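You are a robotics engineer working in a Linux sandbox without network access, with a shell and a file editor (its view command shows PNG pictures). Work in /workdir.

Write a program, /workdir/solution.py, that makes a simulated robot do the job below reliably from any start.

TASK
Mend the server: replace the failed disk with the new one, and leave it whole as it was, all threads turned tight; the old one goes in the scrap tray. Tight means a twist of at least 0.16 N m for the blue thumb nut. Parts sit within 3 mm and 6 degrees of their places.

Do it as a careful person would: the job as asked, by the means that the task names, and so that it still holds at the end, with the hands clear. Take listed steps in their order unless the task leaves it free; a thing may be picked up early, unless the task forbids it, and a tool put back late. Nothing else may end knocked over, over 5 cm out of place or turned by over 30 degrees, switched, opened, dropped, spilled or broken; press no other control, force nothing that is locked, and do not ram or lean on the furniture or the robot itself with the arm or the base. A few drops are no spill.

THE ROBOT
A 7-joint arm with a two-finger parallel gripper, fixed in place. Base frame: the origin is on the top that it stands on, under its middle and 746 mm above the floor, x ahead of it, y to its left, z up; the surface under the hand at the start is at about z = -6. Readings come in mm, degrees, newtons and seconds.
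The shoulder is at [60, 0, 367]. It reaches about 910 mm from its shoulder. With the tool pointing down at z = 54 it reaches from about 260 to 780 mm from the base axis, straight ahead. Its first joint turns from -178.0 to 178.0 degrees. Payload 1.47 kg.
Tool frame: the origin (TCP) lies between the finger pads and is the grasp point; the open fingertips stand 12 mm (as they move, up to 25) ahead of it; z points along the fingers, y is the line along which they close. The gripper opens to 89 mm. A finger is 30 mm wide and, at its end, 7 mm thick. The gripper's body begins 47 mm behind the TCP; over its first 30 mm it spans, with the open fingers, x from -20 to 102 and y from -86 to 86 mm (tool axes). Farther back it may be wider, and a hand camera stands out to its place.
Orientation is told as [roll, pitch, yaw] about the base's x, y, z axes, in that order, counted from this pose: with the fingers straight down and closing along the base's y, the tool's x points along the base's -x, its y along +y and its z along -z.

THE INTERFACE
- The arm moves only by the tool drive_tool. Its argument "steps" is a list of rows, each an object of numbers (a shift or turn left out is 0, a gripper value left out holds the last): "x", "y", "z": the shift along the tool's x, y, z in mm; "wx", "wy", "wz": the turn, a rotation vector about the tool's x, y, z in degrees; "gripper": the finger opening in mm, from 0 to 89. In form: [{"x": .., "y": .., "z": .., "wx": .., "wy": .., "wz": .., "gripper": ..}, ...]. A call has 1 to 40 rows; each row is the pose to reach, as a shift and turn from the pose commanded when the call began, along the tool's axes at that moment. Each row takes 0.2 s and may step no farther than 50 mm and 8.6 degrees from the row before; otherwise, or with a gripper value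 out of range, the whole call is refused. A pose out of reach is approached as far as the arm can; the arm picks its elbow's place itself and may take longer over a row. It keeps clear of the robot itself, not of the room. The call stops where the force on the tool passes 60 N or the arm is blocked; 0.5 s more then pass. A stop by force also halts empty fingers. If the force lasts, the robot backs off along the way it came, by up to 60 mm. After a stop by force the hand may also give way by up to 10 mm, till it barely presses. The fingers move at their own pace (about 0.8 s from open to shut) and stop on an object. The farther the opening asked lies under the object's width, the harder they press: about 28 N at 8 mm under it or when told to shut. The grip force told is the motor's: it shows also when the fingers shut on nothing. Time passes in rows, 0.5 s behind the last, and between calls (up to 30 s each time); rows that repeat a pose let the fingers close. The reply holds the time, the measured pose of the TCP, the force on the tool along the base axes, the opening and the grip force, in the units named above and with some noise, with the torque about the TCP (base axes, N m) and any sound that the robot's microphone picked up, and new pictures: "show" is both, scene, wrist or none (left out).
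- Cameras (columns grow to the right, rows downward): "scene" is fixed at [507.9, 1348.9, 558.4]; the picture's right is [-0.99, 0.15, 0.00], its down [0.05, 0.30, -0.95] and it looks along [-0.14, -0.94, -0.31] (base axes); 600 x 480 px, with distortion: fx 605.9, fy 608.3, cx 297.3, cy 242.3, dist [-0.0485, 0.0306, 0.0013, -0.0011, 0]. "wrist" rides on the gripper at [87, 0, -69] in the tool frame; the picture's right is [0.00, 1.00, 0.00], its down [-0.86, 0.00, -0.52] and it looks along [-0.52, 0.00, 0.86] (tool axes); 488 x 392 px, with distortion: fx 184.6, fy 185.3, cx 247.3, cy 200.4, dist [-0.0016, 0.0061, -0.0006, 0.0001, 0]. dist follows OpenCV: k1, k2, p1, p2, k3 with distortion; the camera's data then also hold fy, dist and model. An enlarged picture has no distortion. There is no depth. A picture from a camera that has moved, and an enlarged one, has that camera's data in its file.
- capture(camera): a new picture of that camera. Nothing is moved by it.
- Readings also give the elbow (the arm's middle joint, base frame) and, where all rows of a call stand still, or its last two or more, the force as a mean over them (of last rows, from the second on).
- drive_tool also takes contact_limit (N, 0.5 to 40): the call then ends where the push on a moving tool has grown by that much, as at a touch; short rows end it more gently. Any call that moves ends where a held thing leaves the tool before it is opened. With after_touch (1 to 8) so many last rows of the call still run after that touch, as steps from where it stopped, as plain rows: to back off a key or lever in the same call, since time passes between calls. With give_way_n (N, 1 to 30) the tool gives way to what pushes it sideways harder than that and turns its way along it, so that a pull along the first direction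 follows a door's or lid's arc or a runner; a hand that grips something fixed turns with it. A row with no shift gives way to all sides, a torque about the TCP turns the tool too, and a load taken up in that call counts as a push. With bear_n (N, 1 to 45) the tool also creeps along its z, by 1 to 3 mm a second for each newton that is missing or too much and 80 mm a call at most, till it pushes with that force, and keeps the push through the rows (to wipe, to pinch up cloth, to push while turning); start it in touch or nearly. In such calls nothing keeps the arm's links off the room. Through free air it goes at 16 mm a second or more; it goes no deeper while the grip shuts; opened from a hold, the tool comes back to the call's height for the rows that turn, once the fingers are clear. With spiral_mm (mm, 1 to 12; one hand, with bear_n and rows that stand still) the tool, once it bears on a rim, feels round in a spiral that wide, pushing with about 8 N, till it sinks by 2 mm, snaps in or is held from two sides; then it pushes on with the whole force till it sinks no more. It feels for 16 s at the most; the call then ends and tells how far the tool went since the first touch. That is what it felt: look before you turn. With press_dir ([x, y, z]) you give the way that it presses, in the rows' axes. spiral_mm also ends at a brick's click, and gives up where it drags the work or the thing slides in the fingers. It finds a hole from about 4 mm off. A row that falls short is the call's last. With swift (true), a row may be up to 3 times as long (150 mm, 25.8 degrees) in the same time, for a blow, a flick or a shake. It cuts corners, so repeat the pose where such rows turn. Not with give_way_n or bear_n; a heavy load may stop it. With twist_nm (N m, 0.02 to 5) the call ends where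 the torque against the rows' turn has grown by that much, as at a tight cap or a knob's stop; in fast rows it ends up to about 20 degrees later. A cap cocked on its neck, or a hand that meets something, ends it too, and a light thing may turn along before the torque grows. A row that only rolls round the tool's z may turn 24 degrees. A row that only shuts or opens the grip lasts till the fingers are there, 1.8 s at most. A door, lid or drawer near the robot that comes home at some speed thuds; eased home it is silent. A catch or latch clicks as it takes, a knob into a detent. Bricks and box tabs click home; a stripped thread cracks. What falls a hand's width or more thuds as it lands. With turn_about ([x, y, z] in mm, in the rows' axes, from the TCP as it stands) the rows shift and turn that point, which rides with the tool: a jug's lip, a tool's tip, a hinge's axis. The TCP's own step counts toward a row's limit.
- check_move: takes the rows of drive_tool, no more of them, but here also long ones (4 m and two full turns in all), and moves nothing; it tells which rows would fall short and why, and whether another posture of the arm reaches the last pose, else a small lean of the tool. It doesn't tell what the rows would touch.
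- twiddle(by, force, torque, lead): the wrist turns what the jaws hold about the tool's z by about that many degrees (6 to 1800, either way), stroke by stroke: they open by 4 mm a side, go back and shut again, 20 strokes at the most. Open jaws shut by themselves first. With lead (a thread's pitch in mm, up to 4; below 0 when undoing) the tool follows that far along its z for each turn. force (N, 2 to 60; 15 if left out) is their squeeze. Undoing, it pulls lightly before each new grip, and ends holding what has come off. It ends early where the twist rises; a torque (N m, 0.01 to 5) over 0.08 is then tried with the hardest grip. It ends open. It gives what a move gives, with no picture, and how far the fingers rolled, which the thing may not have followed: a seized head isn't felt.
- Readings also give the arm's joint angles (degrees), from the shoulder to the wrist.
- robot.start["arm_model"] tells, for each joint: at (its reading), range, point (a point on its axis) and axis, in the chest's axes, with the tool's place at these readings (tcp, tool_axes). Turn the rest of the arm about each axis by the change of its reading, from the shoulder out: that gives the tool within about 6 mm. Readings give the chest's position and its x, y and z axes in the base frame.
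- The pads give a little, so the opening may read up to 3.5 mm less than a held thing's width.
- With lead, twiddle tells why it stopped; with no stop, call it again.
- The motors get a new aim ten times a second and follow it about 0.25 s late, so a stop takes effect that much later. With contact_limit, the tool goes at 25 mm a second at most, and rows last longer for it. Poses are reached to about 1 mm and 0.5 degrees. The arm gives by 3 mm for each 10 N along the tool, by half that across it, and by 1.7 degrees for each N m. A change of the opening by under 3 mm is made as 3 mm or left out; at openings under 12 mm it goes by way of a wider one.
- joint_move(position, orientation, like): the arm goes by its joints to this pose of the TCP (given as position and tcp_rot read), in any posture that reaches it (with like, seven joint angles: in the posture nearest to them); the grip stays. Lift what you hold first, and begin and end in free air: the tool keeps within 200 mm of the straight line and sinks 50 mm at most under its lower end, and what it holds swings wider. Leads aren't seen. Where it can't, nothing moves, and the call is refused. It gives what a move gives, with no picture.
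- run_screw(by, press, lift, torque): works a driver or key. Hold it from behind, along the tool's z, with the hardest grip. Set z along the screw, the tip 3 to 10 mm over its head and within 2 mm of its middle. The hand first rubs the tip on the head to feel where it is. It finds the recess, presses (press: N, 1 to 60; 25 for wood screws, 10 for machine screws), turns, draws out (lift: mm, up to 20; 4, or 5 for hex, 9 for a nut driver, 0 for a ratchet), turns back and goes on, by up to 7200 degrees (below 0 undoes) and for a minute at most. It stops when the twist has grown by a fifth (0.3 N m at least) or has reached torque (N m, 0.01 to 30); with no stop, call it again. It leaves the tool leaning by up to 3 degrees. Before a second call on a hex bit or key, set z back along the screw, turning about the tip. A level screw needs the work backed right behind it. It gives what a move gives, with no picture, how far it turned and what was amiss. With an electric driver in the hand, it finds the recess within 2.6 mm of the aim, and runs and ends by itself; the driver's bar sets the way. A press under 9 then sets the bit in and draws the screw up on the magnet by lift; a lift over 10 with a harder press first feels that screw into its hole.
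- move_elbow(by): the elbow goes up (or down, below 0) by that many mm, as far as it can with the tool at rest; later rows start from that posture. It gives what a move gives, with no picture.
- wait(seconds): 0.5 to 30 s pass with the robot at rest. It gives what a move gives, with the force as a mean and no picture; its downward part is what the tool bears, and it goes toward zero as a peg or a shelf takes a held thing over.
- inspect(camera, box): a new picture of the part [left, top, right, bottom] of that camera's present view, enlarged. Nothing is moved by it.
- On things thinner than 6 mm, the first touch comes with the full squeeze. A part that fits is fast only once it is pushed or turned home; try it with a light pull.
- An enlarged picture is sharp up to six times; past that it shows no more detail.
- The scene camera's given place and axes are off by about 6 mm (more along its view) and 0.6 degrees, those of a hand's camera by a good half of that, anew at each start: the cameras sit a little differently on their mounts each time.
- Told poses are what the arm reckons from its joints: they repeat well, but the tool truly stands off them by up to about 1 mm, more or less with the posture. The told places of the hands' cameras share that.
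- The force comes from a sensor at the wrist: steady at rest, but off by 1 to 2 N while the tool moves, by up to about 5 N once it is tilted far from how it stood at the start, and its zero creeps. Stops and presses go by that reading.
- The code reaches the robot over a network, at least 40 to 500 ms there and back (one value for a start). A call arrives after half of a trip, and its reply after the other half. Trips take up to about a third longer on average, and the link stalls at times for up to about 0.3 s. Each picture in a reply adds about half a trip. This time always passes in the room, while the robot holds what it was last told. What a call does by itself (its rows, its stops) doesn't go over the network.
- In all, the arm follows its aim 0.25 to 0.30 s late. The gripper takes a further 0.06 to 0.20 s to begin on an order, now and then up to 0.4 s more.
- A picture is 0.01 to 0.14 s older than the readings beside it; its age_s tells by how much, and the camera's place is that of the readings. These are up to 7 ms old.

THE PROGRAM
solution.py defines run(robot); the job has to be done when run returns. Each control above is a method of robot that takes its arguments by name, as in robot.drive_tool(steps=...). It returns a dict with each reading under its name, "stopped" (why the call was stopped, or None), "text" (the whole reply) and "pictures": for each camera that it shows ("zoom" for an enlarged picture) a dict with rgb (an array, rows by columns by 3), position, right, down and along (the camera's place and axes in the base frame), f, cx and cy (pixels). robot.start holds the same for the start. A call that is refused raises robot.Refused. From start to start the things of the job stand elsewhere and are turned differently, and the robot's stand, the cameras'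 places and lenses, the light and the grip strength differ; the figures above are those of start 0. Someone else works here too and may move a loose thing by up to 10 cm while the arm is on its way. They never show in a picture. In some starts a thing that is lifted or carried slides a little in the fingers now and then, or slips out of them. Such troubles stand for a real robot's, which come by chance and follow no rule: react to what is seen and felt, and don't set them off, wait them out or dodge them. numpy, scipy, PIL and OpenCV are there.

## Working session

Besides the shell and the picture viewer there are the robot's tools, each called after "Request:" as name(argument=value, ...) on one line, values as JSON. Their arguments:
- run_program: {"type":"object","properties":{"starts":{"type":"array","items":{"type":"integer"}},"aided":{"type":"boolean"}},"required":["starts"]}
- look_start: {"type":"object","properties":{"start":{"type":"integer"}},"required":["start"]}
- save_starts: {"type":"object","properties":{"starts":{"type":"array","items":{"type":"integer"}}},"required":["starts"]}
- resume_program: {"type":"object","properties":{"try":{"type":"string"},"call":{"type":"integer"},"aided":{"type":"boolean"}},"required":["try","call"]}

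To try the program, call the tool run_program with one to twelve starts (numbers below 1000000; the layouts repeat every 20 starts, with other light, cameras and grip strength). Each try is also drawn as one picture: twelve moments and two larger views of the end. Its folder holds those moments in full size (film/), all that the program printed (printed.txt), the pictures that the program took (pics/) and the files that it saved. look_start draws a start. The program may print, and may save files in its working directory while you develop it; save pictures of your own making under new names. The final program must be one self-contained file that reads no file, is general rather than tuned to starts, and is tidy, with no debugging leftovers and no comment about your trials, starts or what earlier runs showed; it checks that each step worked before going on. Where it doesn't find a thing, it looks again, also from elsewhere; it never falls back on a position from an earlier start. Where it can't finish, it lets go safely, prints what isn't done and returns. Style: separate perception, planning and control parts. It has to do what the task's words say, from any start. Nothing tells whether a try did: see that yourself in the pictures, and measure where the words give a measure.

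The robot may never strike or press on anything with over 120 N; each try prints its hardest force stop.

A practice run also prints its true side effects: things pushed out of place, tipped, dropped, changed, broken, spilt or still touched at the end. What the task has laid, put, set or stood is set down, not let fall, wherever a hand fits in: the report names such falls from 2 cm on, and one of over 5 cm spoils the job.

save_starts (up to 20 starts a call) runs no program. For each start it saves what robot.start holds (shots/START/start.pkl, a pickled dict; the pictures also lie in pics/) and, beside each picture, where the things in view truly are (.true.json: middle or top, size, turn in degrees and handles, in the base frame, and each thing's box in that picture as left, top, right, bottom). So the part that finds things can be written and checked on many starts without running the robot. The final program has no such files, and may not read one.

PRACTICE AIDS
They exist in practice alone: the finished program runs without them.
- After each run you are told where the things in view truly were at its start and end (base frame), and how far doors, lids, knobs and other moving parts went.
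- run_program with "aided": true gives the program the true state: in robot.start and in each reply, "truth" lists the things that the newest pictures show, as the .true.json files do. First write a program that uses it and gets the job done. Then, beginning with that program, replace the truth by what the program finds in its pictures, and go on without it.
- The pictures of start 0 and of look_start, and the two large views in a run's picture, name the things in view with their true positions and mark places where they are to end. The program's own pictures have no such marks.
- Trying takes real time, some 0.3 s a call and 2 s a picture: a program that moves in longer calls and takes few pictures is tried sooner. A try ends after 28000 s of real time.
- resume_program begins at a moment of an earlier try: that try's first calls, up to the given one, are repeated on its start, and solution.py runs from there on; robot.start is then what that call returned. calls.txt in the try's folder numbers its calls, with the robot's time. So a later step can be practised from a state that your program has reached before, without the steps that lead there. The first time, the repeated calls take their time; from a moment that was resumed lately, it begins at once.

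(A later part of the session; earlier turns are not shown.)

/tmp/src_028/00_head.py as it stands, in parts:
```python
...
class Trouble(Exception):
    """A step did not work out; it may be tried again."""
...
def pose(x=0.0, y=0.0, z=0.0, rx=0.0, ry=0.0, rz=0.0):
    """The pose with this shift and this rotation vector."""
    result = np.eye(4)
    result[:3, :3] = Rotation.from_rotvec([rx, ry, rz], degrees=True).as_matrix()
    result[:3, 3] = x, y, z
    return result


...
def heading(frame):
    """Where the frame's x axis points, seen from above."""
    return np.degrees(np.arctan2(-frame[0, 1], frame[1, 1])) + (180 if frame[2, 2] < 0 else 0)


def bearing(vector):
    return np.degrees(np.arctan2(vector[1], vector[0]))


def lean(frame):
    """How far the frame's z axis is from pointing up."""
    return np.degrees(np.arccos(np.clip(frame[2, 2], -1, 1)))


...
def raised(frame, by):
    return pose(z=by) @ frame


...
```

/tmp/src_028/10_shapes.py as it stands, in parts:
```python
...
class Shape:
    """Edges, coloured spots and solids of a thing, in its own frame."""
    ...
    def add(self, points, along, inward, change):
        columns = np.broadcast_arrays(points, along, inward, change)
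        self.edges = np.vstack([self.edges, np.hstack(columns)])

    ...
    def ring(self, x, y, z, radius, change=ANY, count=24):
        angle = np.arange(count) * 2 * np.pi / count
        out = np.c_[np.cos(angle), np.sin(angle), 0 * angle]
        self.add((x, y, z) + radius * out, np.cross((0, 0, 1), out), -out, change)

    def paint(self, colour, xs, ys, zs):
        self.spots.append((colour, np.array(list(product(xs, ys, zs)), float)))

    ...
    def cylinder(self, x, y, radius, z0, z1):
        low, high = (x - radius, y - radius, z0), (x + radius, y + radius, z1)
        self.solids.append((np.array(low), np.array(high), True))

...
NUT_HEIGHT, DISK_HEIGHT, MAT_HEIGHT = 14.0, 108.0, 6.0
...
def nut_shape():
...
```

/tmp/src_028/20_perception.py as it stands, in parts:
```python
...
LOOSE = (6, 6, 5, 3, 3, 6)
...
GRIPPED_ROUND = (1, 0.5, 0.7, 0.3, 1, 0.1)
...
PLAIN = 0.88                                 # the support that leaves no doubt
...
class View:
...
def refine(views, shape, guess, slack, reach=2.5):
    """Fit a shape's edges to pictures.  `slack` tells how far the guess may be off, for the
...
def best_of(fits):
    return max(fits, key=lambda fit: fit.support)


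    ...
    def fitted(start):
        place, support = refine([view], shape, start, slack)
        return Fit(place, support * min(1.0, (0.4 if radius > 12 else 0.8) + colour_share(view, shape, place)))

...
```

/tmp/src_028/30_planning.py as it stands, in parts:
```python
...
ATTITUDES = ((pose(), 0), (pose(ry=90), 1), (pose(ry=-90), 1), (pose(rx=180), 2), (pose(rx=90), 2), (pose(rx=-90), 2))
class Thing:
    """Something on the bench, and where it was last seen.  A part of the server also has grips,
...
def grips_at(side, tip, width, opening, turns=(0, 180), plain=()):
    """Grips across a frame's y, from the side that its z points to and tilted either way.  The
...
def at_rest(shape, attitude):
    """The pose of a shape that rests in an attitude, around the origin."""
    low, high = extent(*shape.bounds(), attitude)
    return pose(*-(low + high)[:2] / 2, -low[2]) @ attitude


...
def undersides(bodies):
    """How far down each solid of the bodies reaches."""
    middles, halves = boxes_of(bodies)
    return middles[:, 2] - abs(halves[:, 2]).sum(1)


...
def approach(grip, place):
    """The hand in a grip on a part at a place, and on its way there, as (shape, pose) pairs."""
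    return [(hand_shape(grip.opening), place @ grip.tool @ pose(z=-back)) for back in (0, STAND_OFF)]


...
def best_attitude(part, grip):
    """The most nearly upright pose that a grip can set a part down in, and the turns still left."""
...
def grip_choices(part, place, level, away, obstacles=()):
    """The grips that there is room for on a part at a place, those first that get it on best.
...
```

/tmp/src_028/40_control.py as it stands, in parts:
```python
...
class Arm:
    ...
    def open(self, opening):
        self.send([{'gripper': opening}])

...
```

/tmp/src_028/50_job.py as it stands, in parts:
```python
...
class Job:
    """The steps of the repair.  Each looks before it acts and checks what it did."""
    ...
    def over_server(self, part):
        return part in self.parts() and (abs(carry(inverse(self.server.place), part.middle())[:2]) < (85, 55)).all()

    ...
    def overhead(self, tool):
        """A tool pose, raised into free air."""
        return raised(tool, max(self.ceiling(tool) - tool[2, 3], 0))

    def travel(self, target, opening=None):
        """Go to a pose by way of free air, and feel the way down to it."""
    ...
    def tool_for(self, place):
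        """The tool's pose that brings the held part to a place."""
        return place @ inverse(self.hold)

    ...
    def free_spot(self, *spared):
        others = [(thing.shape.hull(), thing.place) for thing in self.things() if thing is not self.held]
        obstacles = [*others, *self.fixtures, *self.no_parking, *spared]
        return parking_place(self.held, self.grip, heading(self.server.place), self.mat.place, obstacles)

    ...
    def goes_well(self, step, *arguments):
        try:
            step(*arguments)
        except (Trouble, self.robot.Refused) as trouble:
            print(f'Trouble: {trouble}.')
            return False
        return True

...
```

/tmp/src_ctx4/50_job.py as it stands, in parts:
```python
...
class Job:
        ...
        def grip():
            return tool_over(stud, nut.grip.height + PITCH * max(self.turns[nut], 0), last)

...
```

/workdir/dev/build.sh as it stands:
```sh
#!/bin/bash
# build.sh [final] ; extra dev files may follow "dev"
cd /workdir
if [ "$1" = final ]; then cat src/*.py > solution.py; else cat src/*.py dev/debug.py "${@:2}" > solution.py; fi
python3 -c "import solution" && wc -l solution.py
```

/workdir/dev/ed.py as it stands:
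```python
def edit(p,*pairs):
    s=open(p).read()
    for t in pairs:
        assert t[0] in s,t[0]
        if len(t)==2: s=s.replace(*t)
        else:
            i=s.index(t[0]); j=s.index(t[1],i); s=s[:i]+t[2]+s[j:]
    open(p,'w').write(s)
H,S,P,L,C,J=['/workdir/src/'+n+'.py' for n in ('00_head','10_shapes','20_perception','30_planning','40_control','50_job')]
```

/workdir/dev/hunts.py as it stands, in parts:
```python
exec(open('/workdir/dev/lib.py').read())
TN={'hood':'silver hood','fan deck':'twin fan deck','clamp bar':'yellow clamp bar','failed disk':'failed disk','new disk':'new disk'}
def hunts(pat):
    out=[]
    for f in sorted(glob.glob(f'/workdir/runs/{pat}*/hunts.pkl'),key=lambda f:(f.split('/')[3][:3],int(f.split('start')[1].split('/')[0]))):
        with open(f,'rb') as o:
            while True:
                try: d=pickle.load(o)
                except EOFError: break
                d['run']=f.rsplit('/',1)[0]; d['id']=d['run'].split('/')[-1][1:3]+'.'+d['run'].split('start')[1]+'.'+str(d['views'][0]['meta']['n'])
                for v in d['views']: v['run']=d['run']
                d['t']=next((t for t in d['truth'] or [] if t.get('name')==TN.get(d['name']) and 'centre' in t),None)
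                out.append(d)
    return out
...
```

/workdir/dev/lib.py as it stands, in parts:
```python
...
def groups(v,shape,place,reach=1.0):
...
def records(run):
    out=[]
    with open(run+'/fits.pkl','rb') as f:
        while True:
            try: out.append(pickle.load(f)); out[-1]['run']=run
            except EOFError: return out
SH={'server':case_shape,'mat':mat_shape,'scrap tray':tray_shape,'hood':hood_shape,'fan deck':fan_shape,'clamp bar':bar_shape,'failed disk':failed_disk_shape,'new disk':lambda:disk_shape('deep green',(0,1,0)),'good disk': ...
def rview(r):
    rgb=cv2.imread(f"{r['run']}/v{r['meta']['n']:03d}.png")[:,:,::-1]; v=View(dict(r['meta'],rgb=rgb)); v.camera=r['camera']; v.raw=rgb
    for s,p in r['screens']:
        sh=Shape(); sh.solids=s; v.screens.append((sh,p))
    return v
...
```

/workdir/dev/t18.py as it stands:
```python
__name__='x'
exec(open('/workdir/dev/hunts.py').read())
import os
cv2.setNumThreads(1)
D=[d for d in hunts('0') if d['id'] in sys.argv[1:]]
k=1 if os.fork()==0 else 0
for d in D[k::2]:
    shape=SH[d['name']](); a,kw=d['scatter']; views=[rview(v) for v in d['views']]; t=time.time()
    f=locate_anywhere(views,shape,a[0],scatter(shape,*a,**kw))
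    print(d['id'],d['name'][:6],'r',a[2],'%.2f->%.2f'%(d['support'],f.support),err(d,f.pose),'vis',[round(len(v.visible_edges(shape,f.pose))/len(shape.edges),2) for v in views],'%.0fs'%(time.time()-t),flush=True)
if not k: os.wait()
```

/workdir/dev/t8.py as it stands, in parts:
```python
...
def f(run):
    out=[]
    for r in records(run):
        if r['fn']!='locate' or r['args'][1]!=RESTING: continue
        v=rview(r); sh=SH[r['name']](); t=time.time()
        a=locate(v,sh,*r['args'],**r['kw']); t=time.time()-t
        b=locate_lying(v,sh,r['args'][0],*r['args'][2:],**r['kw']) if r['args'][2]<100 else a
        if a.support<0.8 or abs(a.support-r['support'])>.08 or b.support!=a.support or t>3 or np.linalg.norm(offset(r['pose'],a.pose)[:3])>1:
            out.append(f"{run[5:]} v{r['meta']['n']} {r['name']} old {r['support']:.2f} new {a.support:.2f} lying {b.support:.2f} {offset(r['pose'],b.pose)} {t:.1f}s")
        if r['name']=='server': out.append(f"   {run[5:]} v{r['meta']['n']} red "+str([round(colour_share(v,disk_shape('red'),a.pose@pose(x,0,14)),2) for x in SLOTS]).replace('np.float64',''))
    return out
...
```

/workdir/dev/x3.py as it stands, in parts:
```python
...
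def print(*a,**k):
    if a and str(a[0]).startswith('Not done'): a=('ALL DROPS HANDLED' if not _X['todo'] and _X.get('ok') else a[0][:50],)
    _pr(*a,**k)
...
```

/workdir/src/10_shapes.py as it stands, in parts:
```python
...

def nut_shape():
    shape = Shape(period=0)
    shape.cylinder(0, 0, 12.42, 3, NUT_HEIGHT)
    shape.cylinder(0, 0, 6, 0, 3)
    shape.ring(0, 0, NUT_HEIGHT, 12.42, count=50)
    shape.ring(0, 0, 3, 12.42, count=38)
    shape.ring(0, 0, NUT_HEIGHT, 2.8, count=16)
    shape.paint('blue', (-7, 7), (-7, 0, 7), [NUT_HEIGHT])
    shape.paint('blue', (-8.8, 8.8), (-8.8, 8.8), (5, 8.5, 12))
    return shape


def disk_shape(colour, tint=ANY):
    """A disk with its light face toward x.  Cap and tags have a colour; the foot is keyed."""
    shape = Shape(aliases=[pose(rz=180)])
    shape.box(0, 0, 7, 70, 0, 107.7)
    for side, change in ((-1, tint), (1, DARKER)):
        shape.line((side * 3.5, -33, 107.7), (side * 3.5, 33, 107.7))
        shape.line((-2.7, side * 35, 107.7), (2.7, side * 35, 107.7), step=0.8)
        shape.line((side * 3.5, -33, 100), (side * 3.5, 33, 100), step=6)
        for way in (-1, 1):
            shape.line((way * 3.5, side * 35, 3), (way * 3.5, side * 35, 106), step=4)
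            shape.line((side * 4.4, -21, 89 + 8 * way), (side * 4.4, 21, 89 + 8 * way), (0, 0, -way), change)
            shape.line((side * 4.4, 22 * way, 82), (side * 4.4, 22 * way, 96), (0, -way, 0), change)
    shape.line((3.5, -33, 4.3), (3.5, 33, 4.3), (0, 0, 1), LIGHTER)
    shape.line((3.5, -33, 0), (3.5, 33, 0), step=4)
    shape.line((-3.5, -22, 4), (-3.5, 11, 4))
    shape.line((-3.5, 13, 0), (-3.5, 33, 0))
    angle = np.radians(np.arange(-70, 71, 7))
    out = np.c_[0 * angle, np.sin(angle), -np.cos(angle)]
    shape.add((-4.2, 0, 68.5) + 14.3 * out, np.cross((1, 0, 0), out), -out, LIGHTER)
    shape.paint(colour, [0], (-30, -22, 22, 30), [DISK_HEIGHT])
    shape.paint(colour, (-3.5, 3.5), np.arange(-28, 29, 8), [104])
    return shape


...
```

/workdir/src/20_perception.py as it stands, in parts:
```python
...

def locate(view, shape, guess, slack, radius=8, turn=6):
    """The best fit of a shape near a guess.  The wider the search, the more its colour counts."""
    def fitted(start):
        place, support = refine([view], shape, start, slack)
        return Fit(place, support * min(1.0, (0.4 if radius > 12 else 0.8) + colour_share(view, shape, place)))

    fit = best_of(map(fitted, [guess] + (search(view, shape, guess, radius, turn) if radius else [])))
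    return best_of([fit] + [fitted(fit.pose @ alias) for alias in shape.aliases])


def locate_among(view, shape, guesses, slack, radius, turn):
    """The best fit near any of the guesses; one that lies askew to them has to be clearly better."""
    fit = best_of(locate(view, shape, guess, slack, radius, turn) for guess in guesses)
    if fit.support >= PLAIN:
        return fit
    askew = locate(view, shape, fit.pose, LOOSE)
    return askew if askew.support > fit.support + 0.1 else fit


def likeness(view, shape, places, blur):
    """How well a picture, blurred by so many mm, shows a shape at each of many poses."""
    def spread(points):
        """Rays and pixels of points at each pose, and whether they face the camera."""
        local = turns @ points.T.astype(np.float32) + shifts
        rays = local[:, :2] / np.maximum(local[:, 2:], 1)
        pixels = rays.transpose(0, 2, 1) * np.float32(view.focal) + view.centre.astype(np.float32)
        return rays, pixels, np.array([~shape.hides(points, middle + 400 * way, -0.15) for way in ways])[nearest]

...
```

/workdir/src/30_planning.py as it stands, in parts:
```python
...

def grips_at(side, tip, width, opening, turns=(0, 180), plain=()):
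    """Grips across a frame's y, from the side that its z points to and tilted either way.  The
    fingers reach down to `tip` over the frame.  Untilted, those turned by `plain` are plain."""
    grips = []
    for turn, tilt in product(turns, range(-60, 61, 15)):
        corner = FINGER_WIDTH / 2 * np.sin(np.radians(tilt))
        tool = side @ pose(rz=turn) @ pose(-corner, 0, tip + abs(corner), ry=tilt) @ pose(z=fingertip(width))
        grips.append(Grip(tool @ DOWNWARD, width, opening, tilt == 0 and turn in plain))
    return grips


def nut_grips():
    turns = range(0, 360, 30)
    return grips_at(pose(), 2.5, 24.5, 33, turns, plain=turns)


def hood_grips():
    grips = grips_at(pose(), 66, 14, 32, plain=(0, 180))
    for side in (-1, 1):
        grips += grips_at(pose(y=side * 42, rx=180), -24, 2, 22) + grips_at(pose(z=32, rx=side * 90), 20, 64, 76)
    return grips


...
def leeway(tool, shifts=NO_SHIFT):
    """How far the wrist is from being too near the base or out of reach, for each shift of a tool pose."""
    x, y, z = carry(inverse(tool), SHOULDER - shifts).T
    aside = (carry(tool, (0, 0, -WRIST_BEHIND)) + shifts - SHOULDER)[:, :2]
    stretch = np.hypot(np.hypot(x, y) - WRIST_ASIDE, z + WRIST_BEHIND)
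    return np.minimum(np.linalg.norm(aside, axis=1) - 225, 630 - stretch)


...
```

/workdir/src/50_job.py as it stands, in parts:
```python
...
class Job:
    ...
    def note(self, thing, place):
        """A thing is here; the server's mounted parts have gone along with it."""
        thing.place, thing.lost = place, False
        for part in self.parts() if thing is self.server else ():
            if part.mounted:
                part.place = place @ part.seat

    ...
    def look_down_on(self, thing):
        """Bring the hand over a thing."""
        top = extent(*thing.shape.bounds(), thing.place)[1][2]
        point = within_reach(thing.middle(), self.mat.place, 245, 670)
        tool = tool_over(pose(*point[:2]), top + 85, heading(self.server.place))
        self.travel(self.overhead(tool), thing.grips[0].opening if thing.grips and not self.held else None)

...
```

View /workdir/pics/a.png

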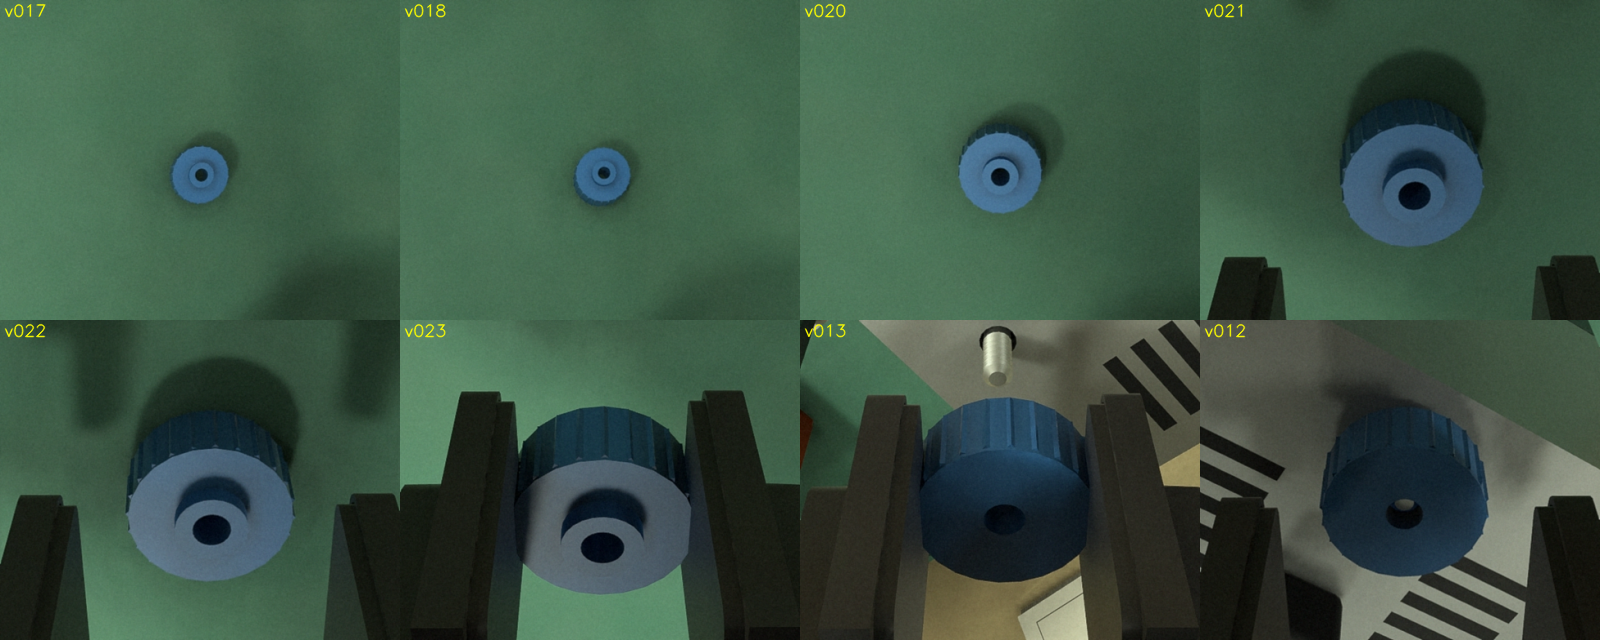

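```bash
cd /workdir && cat > /tmp/e3.py <<'E'
exec(open('/workdir/dev/ed.py').read())
edit(S,('def nut_shape','def disk_shape','''def nut_shape():
    """A knurled wheel on a collar."""
    shape = Shape(period=0, aliases=[pose(z=NUT_HEIGHT + 3, ry=180)])
    shape.cylinder(0, 0, 12.42, 3, NUT_HEIGHT)
    shape.cylinder(0, 0, 5.5, 0, 3)
    shape.ring(0, 0, NUT_HEIGHT, 12.42, count=50)
    shape.ring(0, 0, 3, 12.42, count=38)
    shape.ring(0, 0, 0, 5.5, count=16)
    for z in (0, NUT_HEIGHT):
        shape.ring(0, 0, z, 2.8, count=16)
    shape.paint('blue', (-7, 7), (-7, 0, 7), (3, NUT_HEIGHT))
    shape.paint('blue', (-8.8, 8.8), (-8.8, 8.8), (5, 8.5, 12))
    return shape


'''))
edit(L,("turns=(0, 180), plain=()):","turns=(0, 180), tilts=range(-60, 61, 15), plain=()):"),
("product(turns, range(-60, 61, 15))","product(turns, tilts)"),
("def nut_grips","def hood_grips",'''def nut_grips():
    turns, under = range(0, 360, 30), pose(z=NUT_HEIGHT, rx=180)
    grips = grips_at(pose(), 2.5, 24.5, 33, turns, plain=turns) + grips_at(under, 1, 24.5, 33, turns, (-30, 0, 30))
    for face, turn in product((pose(), under), turns):
        grips += grips_at(face @ pose(rz=turn) @ pose(-8), 0.8, 24.5, 33, [0], [-60])
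    return grips


'''),
("axis=1) - 225","axis=1) - 250"))
edit(J,("self.mat.place, 245, 670","self.mat.place, 285, 670"),
("""        thing.place, thing.lost = place, False
""","""        if not thing.shape.period and abs(lean(place) - 90) < 80:      # of a round thing, keep y level
            place = place @ pose(rz=bearing(place[2]))
        thing.place, thing.lost = place, False
"""))
E
python3 /tmp/e3.py; cat > dev/t21.py <<'E'
exec(open('/workdir/dev/lib.py').read())
sh=nut_shape()
for r in records('runs/027_start12'):
    if 'nut' in r['name'] and r['meta']['n'] in (10,11,12,13,20,21,22,23,25):
        v=rview(r); a=refine([v],sh,r['pose'],LOOSE); b=refine([v],sh,r['pose']@sh.aliases[0],LOOSE)
        print(r['meta']['n'],'%.2f %.2f %.2f'%(r['support'],a.support,b.support),(b.pose-r['server'])[2,3].round(1))
        if r['meta']['n']==22: groups(v,sh,b.pose)
p=Thing('n',sh,nut_grips())
for att,_ in ATTITUDES[:4]:
    place=at_rest(sh,att); t=time.time(); G=grip_choices(p,place,0,0)
    for g in G[:1]:
        rest,n=best_attitude(p,g); print(lean(att),len(G),(place@g.tool)[:3,2],'->',lean(rest),(rest@g.tool)[:3,2],[undersides(approach(g,q)[:1]).round(1) for q in (place,rest)],'%.2fs'%(time.time()-t))
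E
OMP_NUM_THREADS=1 python3 dev/t21.py; sed -i "s/'new disk':'new disk'}/'new disk':'new disk','first thumb nut':'blue thumb nut','second thumb nut':'blue thumb nut'}/; s/d\['t'\]=next((t for t in d\['truth'\] or \[\] if t.get('name')==TN.get(d\['name'\]) and 'centre' in t),None)/d['t']=min((t for t in d['truth'] or [] if t.get('name')==TN.get(d['name']) and 'centre' in t),key=lambda t:np.linalg.norm(t['centre']-d['pose'][:3,3]),default=None)/" dev/hunts.py; OMP_NUM_THREADS=1 python3 dev/t18.py 27.12.14 27.12.17 27.20.73 27.15.44
```

```text
10 1.00 0.98 0.77 165.8
11 0.99 0.99 0.71 166.1
12 0.97 0.99 0.82 165.8
13 1.00 1.00 0.89 193.7
20 0.72 0.81 0.93 14.4
21 0.88 0.90 0.96 12.9
22 0.93 0.91 0.92 12.7
      [-0.  0. 14.] r12.4 25 found 1.00 outward -0.01 +- 0.20
      [0. 0. 3.] r12.4 38 found 1.00 outward -0.00 +- 0.07
      [-0.  0.  0.] r5.5 16 found 0.62 outward -0.01 +- 0.04
      [-0. -0.  0.] r2.8 16 found 1.00 outward 0.01 +- 0.01
23 0.93 0.93 0.91 56.5
25 0.88 0.88 0.97 13.1
0.0 24 [ 0. -0. -1.] -> 0.0 [ 0. -0. -1.] [array([  2.5,  46.5,   2.5,  46.5,  73.5, 106.5, 241.5,  84.5]), array([  2.5,  46.5,   2.5,  46.5,  73.5, 106.5, 241.5,  84.5])] 0.07s
89.99999999999999 1 [-0.5  -0.   -0.87] -> 0.0 [ 0.87 -0.   -0.5 ] [array([ -0.1,  36.5,  -0.1,  36.5,  51.9,  76.5, 164.4,  23.4]), array([ 0.8, 20.2,  0.8, 20.2, 19.8, 12.1, 46.7, 84.2])] 0.02s
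89.99999999999999 1 [-0.5  -0.   -0.87] -> 89.99999999999999 [-0.5  -0.   -0.87] [array([ -0.1,  36.5,  -0.1,  36.5,  51.9,  76.5, 164.4,  23.4]), array([ -0.1,  36.5,  -0.1,  36.5,  51.9,  76.5, 164.4,  23.4])] 0.02s
180.0 12 [ 0.87 -0.   -0.5 ] -> 89.99999999999999 [ 0.5   0.   -0.87] [array([ 0.8, 20.2,  0.8, 20.2, 19.8, 12.1, 46.7, 84.2]), array([ -0.1,  36.5,  -0.1,  36.5,  51.9,  76.5, 164.4,  23.4])] 0.06s
27.12.17 first  r 20 0.80->0.92 BAD[ 0. -0. -2.]-5 vis [0.68, 0.71, 0.71] 14s
27.12.14 first  r 220 0.95->0.91 BAD[-0.  0. -4.]-176 vis [0.62, 0.63, 0.63] 22s
27.20.73 new di r 20 0.49->0.70 ok vis [0.54, 0.6, 0.66] 14s
27.15.44 clamp  r 20 0.49->0.88 ok vis [0.52, 0.48, 0.48] 12s
```

```bash
cd /workdir && python3 - <<'E'
exec(open('/workdir/dev/ed.py').read())
edit(S,("    shape.ring(0, 0, 0, 5.5, count=16)\n",""),("shape.ring(0, 0, z, 2.8, count=16)","shape.ring(0, 0, z, 2.8, count=24)"))
E
OMP_NUM_THREADS=1 python3 dev/t21.py | head -12;  OMP_NUM_THREADS=1 python3 dev/t18.py 27.12.14 27.12.17; cat > dev/t22.py <<'E'
exec(open('/workdir/dev/lib.py').read())
sh=nut_shape(); out=[]
for run in sorted(glob.glob('runs/028*')):
  for r in records(run):
    if 'nut' in r['name']:
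        v=rview(r); sl=r['args'][1] if r['fn']!='locate_held' else GRIPPED_ROUND
        a=refine([v],sh,r['pose'],sl); b=refine([v],sh,r['pose']@sh.aliases[0],sl)
        out.append((round(a.support-b.support,2),round(a.support,2),round(r['support'],2),run[-2:],r['meta']['n'],r['fn'][7:]))
print(len(out)); print(*sorted(out)[:6],sep='\n'); print(*sorted(out,key=lambda o:o[1])[:4],sep='\n')
E
OMP_NUM_THREADS=1 python3 dev/t22.py | sed 's/np.float64//g'
```

```text
10 1.00 0.98 0.86 165.7
11 0.99 0.99 0.91 166.1
12 0.97 0.97 0.80 165.3
13 1.00 1.00 0.80 190.4
20 0.72 0.83 0.92 14.5
21 0.88 0.91 1.00 12.9
22 0.93 0.90 1.00 12.7
      [-0.  0. 14.] r12.4 25 found 1.00 outward -0.01 +- 0.20
      [0. 0. 3.] r12.4 38 found 1.00 outward -0.00 +- 0.07
      [-0. -0.  0.] r2.8 24 found 1.00 outward 0.01 +- 0.01
23 0.93 0.92 1.00 56.5
25 0.88 0.86 1.00 13.1
27.12.17 first  r 20 0.80->0.92 BAD[ 0. -0. -2.]-5 vis [0.62, 0.64, 0.65] 14s
27.12.14 first  r 220 0.95->0.91 ok vis [0.62, 0.65, 0.65] 22s
439
((-0.02), (0.95), (0.96), '33', 94, 'among')
((-0.02), (0.97), (0.97), '37', 100, 'among')
((-0.01), (0.99), (0.99), '31', 129, 'among')
((-0.01), (0.99), (0.99), '33', 117, 'among')
((-0.01), (0.99), (0.99), '41', 117, 'among')
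((-0.01), (0.99), (1.0), '36', 17, 'among')
((0.18), (0.91), (0.91), '34', 14, 'held')
((0.12), (0.91), (0.91), '34', 103, 'held')
((0.13), (0.91), (0.95), '35', 117, 'among')
((0.24), (0.93), (0.93), '34', 119, 'held')
```

```bash
cd /workdir && grep -n "aliases" src/10_shapes.py; cat > dev/t22b.py <<'E'
exec(open('/workdir/dev/lib.py').read())
from collections import defaultdict
out=defaultdict(list)
for run in sorted(glob.glob('runs/028*')):
  for r in records(run):
    if r['name'] in SH and r['support']>0.68 and r['fn']=='locate_among':
        sh=SH[r['name']]()
        if not sh.aliases or not sh.period: continue
        v=rview(r); sl=r['args'][1]
        a=refine([v],sh,r['pose'],sl); b=max(refine([v],sh,r['pose']@x,sl).support for x in sh.aliases)
        out[r['name']].append(a.support-b)
for k,v in out.items(): print(k,len(v),np.percentile(v,[0,5,25,50,75]))
E
OMP_NUM_THREADS=1 python3 dev/t22b.py
```

```text
14:    def __init__(self, period=180, aliases=()):
16:        self.aliases = aliases               # moves after which it looks much the same
110:    shape = Shape(aliases=[pose(x) for x in (-12, -6, 6, 12)])
169:    shape = Shape(period=0, aliases=[pose(z=NUT_HEIGHT + 3, ry=180)])
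183:    shape = Shape(aliases=[pose(rz=180)])
hood 248 [0.12 0.14 0.18 0.19 0.22]
failed disk 48 [0.   0.03 0.14 0.18 0.2 ]
new disk 48 [0.02 0.07 0.13 0.16 0.19]
```

```bash
cd /workdir && python3 - <<'E'
exec(open('/workdir/dev/ed.py').read())
edit(P,("    return best_of([fit] + [fitted(fit.pose @ alias) for alias in shape.aliases])\n",
"    return unless_beaten(fit, [fitted(fit.pose @ alias) for alias in shape.aliases], by=0.04)\n"),
("def locate(view","def locate(view",'''def unless_beaten(fit, rivals, by):
    return best_of([fit] + [rival for rival in rivals if rival.support > fit.support + by])


'''),
("    if fit.support >= PLAIN:\n        return fit\n    askew","def likeness",
"    return fit if fit.support >= PLAIN else unless_beaten(fit, [locate(view, shape, fit.pose, LOOSE)], by=0.1)\n\n\n"))
E
cat > dev/x4.py <<'E'

# ---- experiment: parts let fall in awkward places
_X=dict(rng=None,done=set())
_park=Job.park
def _park2(j,*a):
    if _X['rng'] is None: _X['rng']=np.random.default_rng(int(abs(j.robot.start['pictures']['scene']['position'][0])*10))
    p,u=j.held,_X['rng'].uniform
    if p in _X['done'] or p not in j.nuts+[j.fan,j.bar]: return _park(j,*a)
    _X['done'].add(p)
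    if p is j.nuts[0]:
        spot=j.free_spot(); j.travel(j.tool_for(raised(spot,u(60,150)))@pose(ry=u(-10,30)))
    else:
        x,y=(u(-70,70),u(-45,45)) if p in j.nuts else (u(-50,50),np.sign(u(-1,1))*u(78,92))
        j.travel(j.overhead(j.tool_for(j.server.place@pose(x,y,rz=-heading(j.grip.tool)))))
    w=j.arm.opening; j.arm.open(w+16); j.arm.open(max(w-12,0))
    raise Trouble('FORCED '+p.name)
Job.park=_park2
_steps=Job.steps
Job.steps=lambda j:_steps(j)[:7]
def _attempt(self,step,*a):
    self.in_work=None
    for _ in range(2):
        self.goes_well(self.straighten)
        if self.goes_well(step,*a): return True
        if not any(self.goes_well(self.recover) for _ in range(3)):
            print('GIVEN UP',a[0].name); self.goes_well(self.withdraw); return not self.held and not self.over_server(a[0])
    return False
Job.attempt=_attempt
E
dev/build.sh dev dev/x4.py
```

```text
2133 solution.py
```

Request:
run_program(starts=[0,1,2,3,4,5,6,7], aided=true)

```text
start 0: the program ran to its end; ended at 426 s after 178 calls; force stops 0; side effects: none; picture: runs/029_start0/film.png
truly, at the start (base frame, mm): silver hood middle [389.0, 300.0, 124.0], turned -126.0 degrees; new disk middle [284.0, 191.0, 54.0], turned -126.0 degrees; blue thumb nut middle [423.0, 347.0, 157.0], turned 155.0 degrees; blue thumb nut middle [354.0, 253.0, 156.0], turned -91.0 degrees; scrap tray top [230.0, 100.0, 4.0], turned -126.0 degrees; server case middle [389.0, 300.0, 80.0], turned -126.0 degrees; small green work tray middle [397.0, 294.0, 11.0], turned -126.0 degrees
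truly, at the end (base frame, mm): twin fan deck middle [388.0, 300.0, 139.0], turned -126.0 degrees; silver hood middle [388.0, 300.0, 124.0], turned -126.0 degrees; new disk middle [284.0, 190.0, 54.0], turned -126.0 degrees; blue thumb nut middle [403.0, 261.0, 156.0], turned 71.0 degrees; blue thumb nut middle [494.0, 434.0, 7.0], turned 98.0 degrees; scrap tray top [230.0, 100.0, 4.0], turned -126.0 degrees; server case middle [388.0, 300.0, 80.0], turned -126.0 degrees; small green work tray middle [397.0, 294.0, 11.0], turned -126.0 degrees; server leaflet middle [617.0, 139.0, 126.0], turned -128.0 degrees; scrap tray middle [230.0, 100.0, 15.0], turned -126.0 degrees
Trouble: FORCED first thumb nut.
Trouble: FORCED second thumb nut.
Trouble: there is no way to grip the second thumb nut.
Trouble: there is no way to grip the second thumb nut.
Trouble: there is no way to grip the second thumb nut.
GIVEN UP second thumb nut
Not done: undo the second thumb nut; take off the hood; take off the fan deck; take off the clamp bar.
t 425.6

start 1: the program ran to its end; ended at 1250 s after 606 calls; force stops 0; side effects: none; picture: runs/029_start1/film.png
truly, at the start (base frame, mm): silver hood middle [400.0, -339.0, 122.0], turned -77.0 degrees; new disk middle [415.0, -489.0, 52.0], turned -77.0 degrees; blue thumb nut middle [386.0, -282.0, 153.0], turned -77.0 degrees; blue thumb nut middle [413.0, -395.0, 153.0], turned -77.0 degrees; scrap tray top [449.0, -589.0, 2.0], turned -77.0 degrees; server leaflet middle [668.0, -217.0, 124.0], turned -81.0 degrees; server case middle [400.0, -339.0, 78.0], turned -77.0 degrees; small green work tray middle [409.0, -337.0, 9.0], turned -77.0 degrees
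truly, at the end (base frame, mm): yellow clamp bar middle [245.0, -617.0, -3.0], turned -32.0 degrees; twin fan deck middle [356.0, -127.0, 5.0], turned -77.0 degrees; silver hood middle [213.0, -386.0, 32.0], turned -77.0 degrees; good disk middle [392.0, -304.0, 66.0], turned -77.0 degrees; good disk middle [397.0, -327.0, 66.0], turned -77.0 degrees; new disk middle [415.0, -489.0, 52.0], turned -77.0 degrees; good disk middle [408.0, -374.0, 66.0], turned -77.0 degrees; blue thumb nut middle [458.0, -176.0, 5.0], turned 36.0 degrees; blue thumb nut middle [437.0, -123.0, 5.0], turned 127.0 degrees; failed disk middle [403.0, -351.0, 66.0], turned -77.0 degrees; scrap tray top [449.0, -589.0, 2.0], turned -77.0 degrees; scrap tray middle [449.0, -589.0, 13.0], turned -77.0 degrees
Trouble: FORCED first thumb nut.
Trouble: stopped in row 6: the held thing left the tool.
Trouble: FORCED second thumb nut.
Trouble: FORCED fan deck.
Trouble: FORCED clamp bar.
Trouble: the arm fell short of its aim.
Trouble: the arm fell short of its aim.
Trouble: the arm fell short of its aim.
GIVEN UP clamp bar
The server is mended.
t 1250.4

start 2: the program ran to its end; ended at 4452 s after 1823 calls; force stops 0; side effects: none; picture: runs/029_start2/film.png
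truly, at the start (base frame, mm): silver hood middle [501.0, -157.0, 130.0], turned -179.0 degrees; new disk middle [351.0, -139.0, 59.0], turned -179.0 degrees; blue thumb nut middle [559.0, -157.0, 162.0], turned 2.0 degrees; blue thumb nut middle [443.0, -158.0, 162.0], turned -99.0 degrees; scrap tray top [246.0, -150.0, 9.0], turned -179.0 degrees; server leaflet middle [565.0, -434.0, 132.0], turned -176.0 degrees; server case middle [501.0, -157.0, 85.0], turned -179.0 degrees; scrap tray middle [246.0, -150.0, 20.0], turned -179.0 degrees; small green work tray middle [501.0, -167.0, 16.0], turned -179.0 degrees
truly, at the end (base frame, mm): yellow clamp bar middle [518.0, -241.0, 10.0], turned -179.0 degrees; twin fan deck middle [457.0, -78.0, 12.0], turned -178.0 degrees; silver hood middle [681.0, -241.0, 45.0], turned -179.0 degrees; good disk middle [536.0, -157.0, 73.0], turned -179.0 degrees; good disk middle [512.0, -157.0, 73.0], turned -179.0 degrees; new disk middle [350.0, -139.0, 59.0], turned -180.0 degrees; good disk middle [464.0, -158.0, 73.0], turned -179.0 degrees; blue thumb nut middle [499.0, 20.0, 11.0], turned -89.0 degrees; blue thumb nut middle [671.0, -161.0, 12.0], turned 104.0 degrees; failed disk middle [488.0, -157.0, 73.0], turned -179.0 degrees; scrap tray top [245.0, -150.0, 9.0], turned -179.0 degrees; server case middle [500.0, -157.0, 85.0], turned -179.0 degrees; server leaflet middle [565.0, -434.0, 132.0], turned -176.0 degrees; small green work tray middle [500.0, -167.0, 16.0], turned -179.0 degrees; scrap tray middle [245.0, -150.0, 20.0], turned -179.0 degrees
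Trouble: FORCED first thumb nut.
Trouble: FORCED second thumb nut.
Trouble: the second thumb nut cannot be turned upright.
Trouble: the second thumb nut cannot be turned upright.
Trouble: the second thumb nut cannot be turned upright.
GIVEN UP second thumb nut
Trouble: FORCED fan deck.
Trouble: the fan deck does not stay in its place.
Trouble: the fan deck does not stay in its place.
Trouble: the fan deck does not stay in its place.
GIVEN UP fan deck
Trouble: FORCED clamp bar.
Trouble: the clamp bar does not stay in its place.
Trouble: the clamp bar does not stay in its place.
Trouble: the clamp bar does not stay in its place.
GIVEN UP clamp bar
The server is mended.
t 4451.8

start 3: the program ran to its end; ended at 534 s after 211 calls; force stops 0; side effects: none; picture: runs/029_start3/film.png
truly, at the start (base frame, mm): silver hood middle [488.0, -177.0, 127.0], turned 175.0 degrees; new disk middle [341.0, -144.0, 57.0], turned 175.0 degrees; blue thumb nut middle [546.0, -183.0, 159.0], turned 175.0 degrees; blue thumb nut middle [430.0, -172.0, 159.0], turned 175.0 degrees; scrap tray top [235.0, -144.0, 7.0], turned 175.0 degrees; server case middle [488.0, -177.0, 83.0], turned 175.0 degrees
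truly, at the end (base frame, mm): twin fan deck middle [488.0, -178.0, 142.0], turned 175.0 degrees; silver hood middle [488.0, -178.0, 128.0], turned 175.0 degrees; new disk middle [341.0, -144.0, 57.0], turned 175.0 degrees; blue thumb nut middle [447.0, -190.0, 163.0], turned 117.0 degrees; blue thumb nut middle [658.0, -199.0, 10.0], turned -135.0 degrees; scrap tray top [235.0, -144.0, 7.0], turned 175.0 degrees; server case middle [488.0, -177.0, 83.0], turned 175.0 degrees; small green work tray middle [487.0, -187.0, 14.0], turned 175.0 degrees; server leaflet middle [493.0, -486.0, 130.0], turned 178.0 degrees; scrap tray middle [235.0, -144.0, 18.0], turned 175.0 degrees
Trouble: FORCED first thumb nut.
Trouble: the arm fell short of its aim.
Trouble: FORCED second thumb nut.
Trouble: there is no way to grip the second thumb nut.
Trouble: there is no way to grip the second thumb nut.
Trouble: there is no way to grip the second thumb nut.
GIVEN UP second thumb nut
Not done: undo the second thumb nut; take off the hood; take off the fan deck; take off the clamp bar.
t 533.5

start 4: the program ran to its end; ended at 1323 s after 685 calls; force stops 0; side effects: none; picture: runs/029_start4/film.png
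truly, at the start (base frame, mm): silver hood middle [401.0, -303.0, 128.0], turned -59.0 degrees; new disk middle [462.0, -442.0, 57.0], turned -59.0 degrees; blue thumb nut middle [371.0, -254.0, 159.0], turned -59.0 degrees; blue thumb nut middle [431.0, -353.0, 159.0], turned -59.0 degrees; scrap tray top [525.0, -526.0, 7.0], turned -59.0 degrees; server case middle [401.0, -303.0, 83.0], turned -59.0 degrees; small green work tray middle [410.0, -298.0, 14.0], turned -59.0 degrees
truly, at the end (base frame, mm): yellow clamp bar middle [359.0, -36.0, 8.0], turned -58.0 degrees; twin fan deck middle [312.0, -112.0, 10.0], turned 122.0 degrees; silver hood middle [238.0, -404.0, 37.0], turned -58.0 degrees; good disk middle [382.0, -273.0, 71.0], turned -58.0 degrees; good disk middle [395.0, -294.0, 71.0], turned -58.0 degrees; new disk middle [462.0, -442.0, 57.0], turned -59.0 degrees; good disk middle [420.0, -334.0, 71.0], turned -58.0 degrees; blue thumb nut middle [245.0, -30.0, 15.0], turned 31.0 degrees; blue thumb nut middle [399.0, -133.0, 10.0], turned 120.0 degrees; failed disk middle [407.0, -314.0, 71.0], turned -58.0 degrees; scrap tray top [525.0, -527.0, 7.0], turned -59.0 degrees; server leaflet middle [638.0, -137.0, 130.0], turned -53.0 degrees; server case middle [401.0, -304.0, 83.0], turned -58.0 degrees; small green work tray middle [410.0, -298.0, 14.0], turned -59.0 degrees
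Trouble: FORCED first thumb nut.
Trouble: the fingers met something on their way to the first thumb nut.
Trouble: the fingers met something on their way to the first thumb nut.
Trouble: the fingers met something on their way to the first thumb nut.
GIVEN UP first thumb nut
Trouble: FORCED second thumb nut.
Trouble: FORCED fan deck.
Trouble: FORCED clamp bar.
The server is mended.
t 1323.1

start 5: the program ran to its end; ended at 2682 s after 888 calls; force stops 0; side effects: none; picture: runs/029_start5/film.png
truly, at the start (base frame, mm): silver hood middle [538.0, -179.0, 125.0], turned -171.0 degrees; new disk middle [387.0, -182.0, 54.0], turned -171.0 degrees; blue thumb nut middle [595.0, -170.0, 157.0], turned -110.0 degrees; blue thumb nut middle [481.0, -188.0, 157.0], turned 46.0 degrees; scrap tray top [285.0, -208.0, 4.0], turned -171.0 degrees; server case middle [538.0, -179.0, 80.0], turned -171.0 degrees; scrap tray middle [285.0, -208.0, 15.0], turned -171.0 degrees
truly, at the end (base frame, mm): yellow clamp bar middle [413.0, -304.0, 5.0], turned -171.0 degrees; twin fan deck middle [516.0, -84.0, 7.0], turned -172.0 degrees; silver hood middle [703.0, -81.0, 40.0], turned -171.0 degrees; good disk middle [573.0, -174.0, 68.0], turned -171.0 degrees; good disk middle [549.0, -178.0, 68.0], turned -171.0 degrees; new disk middle [386.0, -183.0, 54.0], turned -171.0 degrees; good disk middle [502.0, -185.0, 68.0], turned -171.0 degrees; blue thumb nut middle [603.0, -232.0, 7.0], turned 151.0 degrees; blue thumb nut middle [706.0, -162.0, 7.0], turned 146.0 degrees; failed disk middle [526.0, -182.0, 68.0], turned -171.0 degrees; scrap tray top [284.0, -209.0, 4.0], turned -171.0 degrees; server case middle [538.0, -180.0, 80.0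], turned -171.0 degrees; small green work tray middle [539.0, -189.0, 11.0], turned -171.0 degrees; server leaflet middle [653.0, -469.0, 127.0], turned -176.0 degrees; scrap tray middle [284.0, -209.0, 15.0], turned -171.0 degrees
Trouble: FORCED first thumb nut.
Trouble: the arm fell short of its aim.
Trouble: the arm fell short of its aim.
Trouble: FORCED second thumb nut.
Trouble: there is no way to grip the second thumb nut.
Trouble: there is no way to grip the second thumb nut.
Trouble: there is no way to grip the second thumb nut.
GIVEN UP second thumb nut
Trouble: FORCED fan deck.
Trouble: the fan deck does not stay in its place.
Trouble: the fan deck does not stay in its place.
Trouble: the fan deck does not stay in its place.
GIVEN UP fan deck
Trouble: FORCED clamp bar.
The server is mended.
t 2682.2

start 6: the program ran to its end; ended at 3023 s after 1215 calls; force stops 0; side effects: none; picture: runs/029_start6/film.png
truly, at the start (base frame, mm): silver hood middle [492.0, -103.0, 126.0], turned -177.0 degrees; new disk middle [341.0, -90.0, 55.0], turned -177.0 degrees; blue thumb nut middle [550.0, -100.0, 158.0], turned 107.0 degrees; blue thumb nut middle [434.0, -106.0, 158.0], turned 89.0 degrees
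truly, at the end (base frame, mm): yellow clamp bar middle [440.0, -27.0, 6.0], turned -177.0 degrees; twin fan deck middle [674.0, 100.0, 2.0], turned -177.0 degrees; silver hood middle [674.0, -181.0, 41.0], turned -177.0 degrees; good disk middle [527.0, -101.0, 69.0], turned -177.0 degrees; good disk middle [503.0, -102.0, 69.0], turned -177.0 degrees; new disk middle [341.0, -91.0, 55.0], turned -177.0 degrees; good disk middle [455.0, -105.0, 69.0], turned -177.0 degrees; blue thumb nut middle [661.0, -101.0, 8.0], turned -9.0 degrees; blue thumb nut middle [481.0, 73.0, 7.0], turned 93.0 degrees; failed disk middle [479.0, -103.0, 69.0], turned -177.0 degrees; scrap tray top [237.0, -106.0, 5.0], turned -177.0 degrees; server case middle [491.0, -103.0, 81.0], turned -177.0 degrees; small green work tray middle [492.0, -113.0, 12.0], turned -177.0 degrees; scrap tray middle [237.0, -106.0, 16.0], turned -177.0 degrees
Trouble: FORCED first thumb nut.
Trouble: the first thumb nut cannot be turned upright.
Trouble: the first thumb nut cannot be turned upright.
Trouble: the first thumb nut cannot be turned upright.
GIVEN UP first thumb nut
Trouble: FORCED second thumb nut.
Trouble: FORCED fan deck.
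Trouble: the arm fell short of its aim.
Trouble: the arm fell short of its aim.
Trouble: the arm fell short of its aim.
GIVEN UP fan deck
Trouble: the arm fell short of its aim.
Trouble: FORCED clamp bar.
Trouble: the clamp bar does not stay in its place.
Trouble: the clamp bar does not stay in its place.
Trouble: the clamp bar does not stay in its place.
GIVEN UP clamp bar
The server is mended.
t 3023.2

start 7: the program ran to its end; ended at 2945 s after 1092 calls; force stops 0; side effects: none; picture: runs/029_start7/film.png
truly, at the start (base frame, mm): silver hood middle [304.0, -399.0, 126.0], turned -82.0 degrees; new disk middle [306.0, -551.0, 56.0], turned -82.0 degrees; blue thumb nut middle [296.0, -342.0, 158.0], turned -39.0 degrees; blue thumb nut middle [312.0, -457.0, 159.0], turned -106.0 degrees; scrap tray top [331.0, -653.0, 6.0], turned -82.0 degrees; server case middle [304.0, -399.0, 82.0], turned -82.0 degrees
truly, at the end (base frame, mm): yellow clamp bar middle [379.0, -474.0, 7.0], turned -79.0 degrees; twin fan deck middle [278.0, -182.0, 9.0], turned -82.0 degrees; silver hood middle [114.0, -426.0, 36.0], turned -82.0 degrees; good disk middle [298.0, -364.0, 70.0], turned -82.0 degrees; good disk middle [302.0, -388.0, 70.0], turned -82.0 degrees; new disk middle [306.0, -551.0, 56.0], turned -82.0 degrees; good disk middle [309.0, -436.0, 70.0], turned -82.0 degrees; blue thumb nut middle [376.0, -241.0, 9.0], turned 90.0 degrees; blue thumb nut middle [266.0, -87.0, 13.0], turned -172.0 degrees; failed disk middle [305.0, -412.0, 70.0], turned -82.0 degrees; scrap tray top [330.0, -654.0, 6.0], turned -82.0 degrees; server case middle [304.0, -400.0, 82.0], turned -82.0 degrees; small green work tray middle [314.0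, -398.0, 13.0], turned -82.0 degrees; server leaflet middle [628.0, -433.0, 128.0], turned -79.0 degrees; scrap tray middle [330.0, -654.0, 17.0], turned -82.0 degrees
Trouble: FORCED first thumb nut.
Trouble: FORCED second thumb nut.
Trouble: there is no way to grip the second thumb nut.
Trouble: the second thumb nut cannot be turned upright.
Trouble: the second thumb nut cannot be turned upright.
GIVEN UP second thumb nut
Trouble: FORCED fan deck.
Trouble: FORCED clamp bar.
Trouble: the clamp bar does not stay in its place.
Trouble: the clamp bar does not stay in its place.
Trouble: the fingers did not meet the clamp bar.
GIVEN UP clamp bar
The server is mended.
t 2944.9
```

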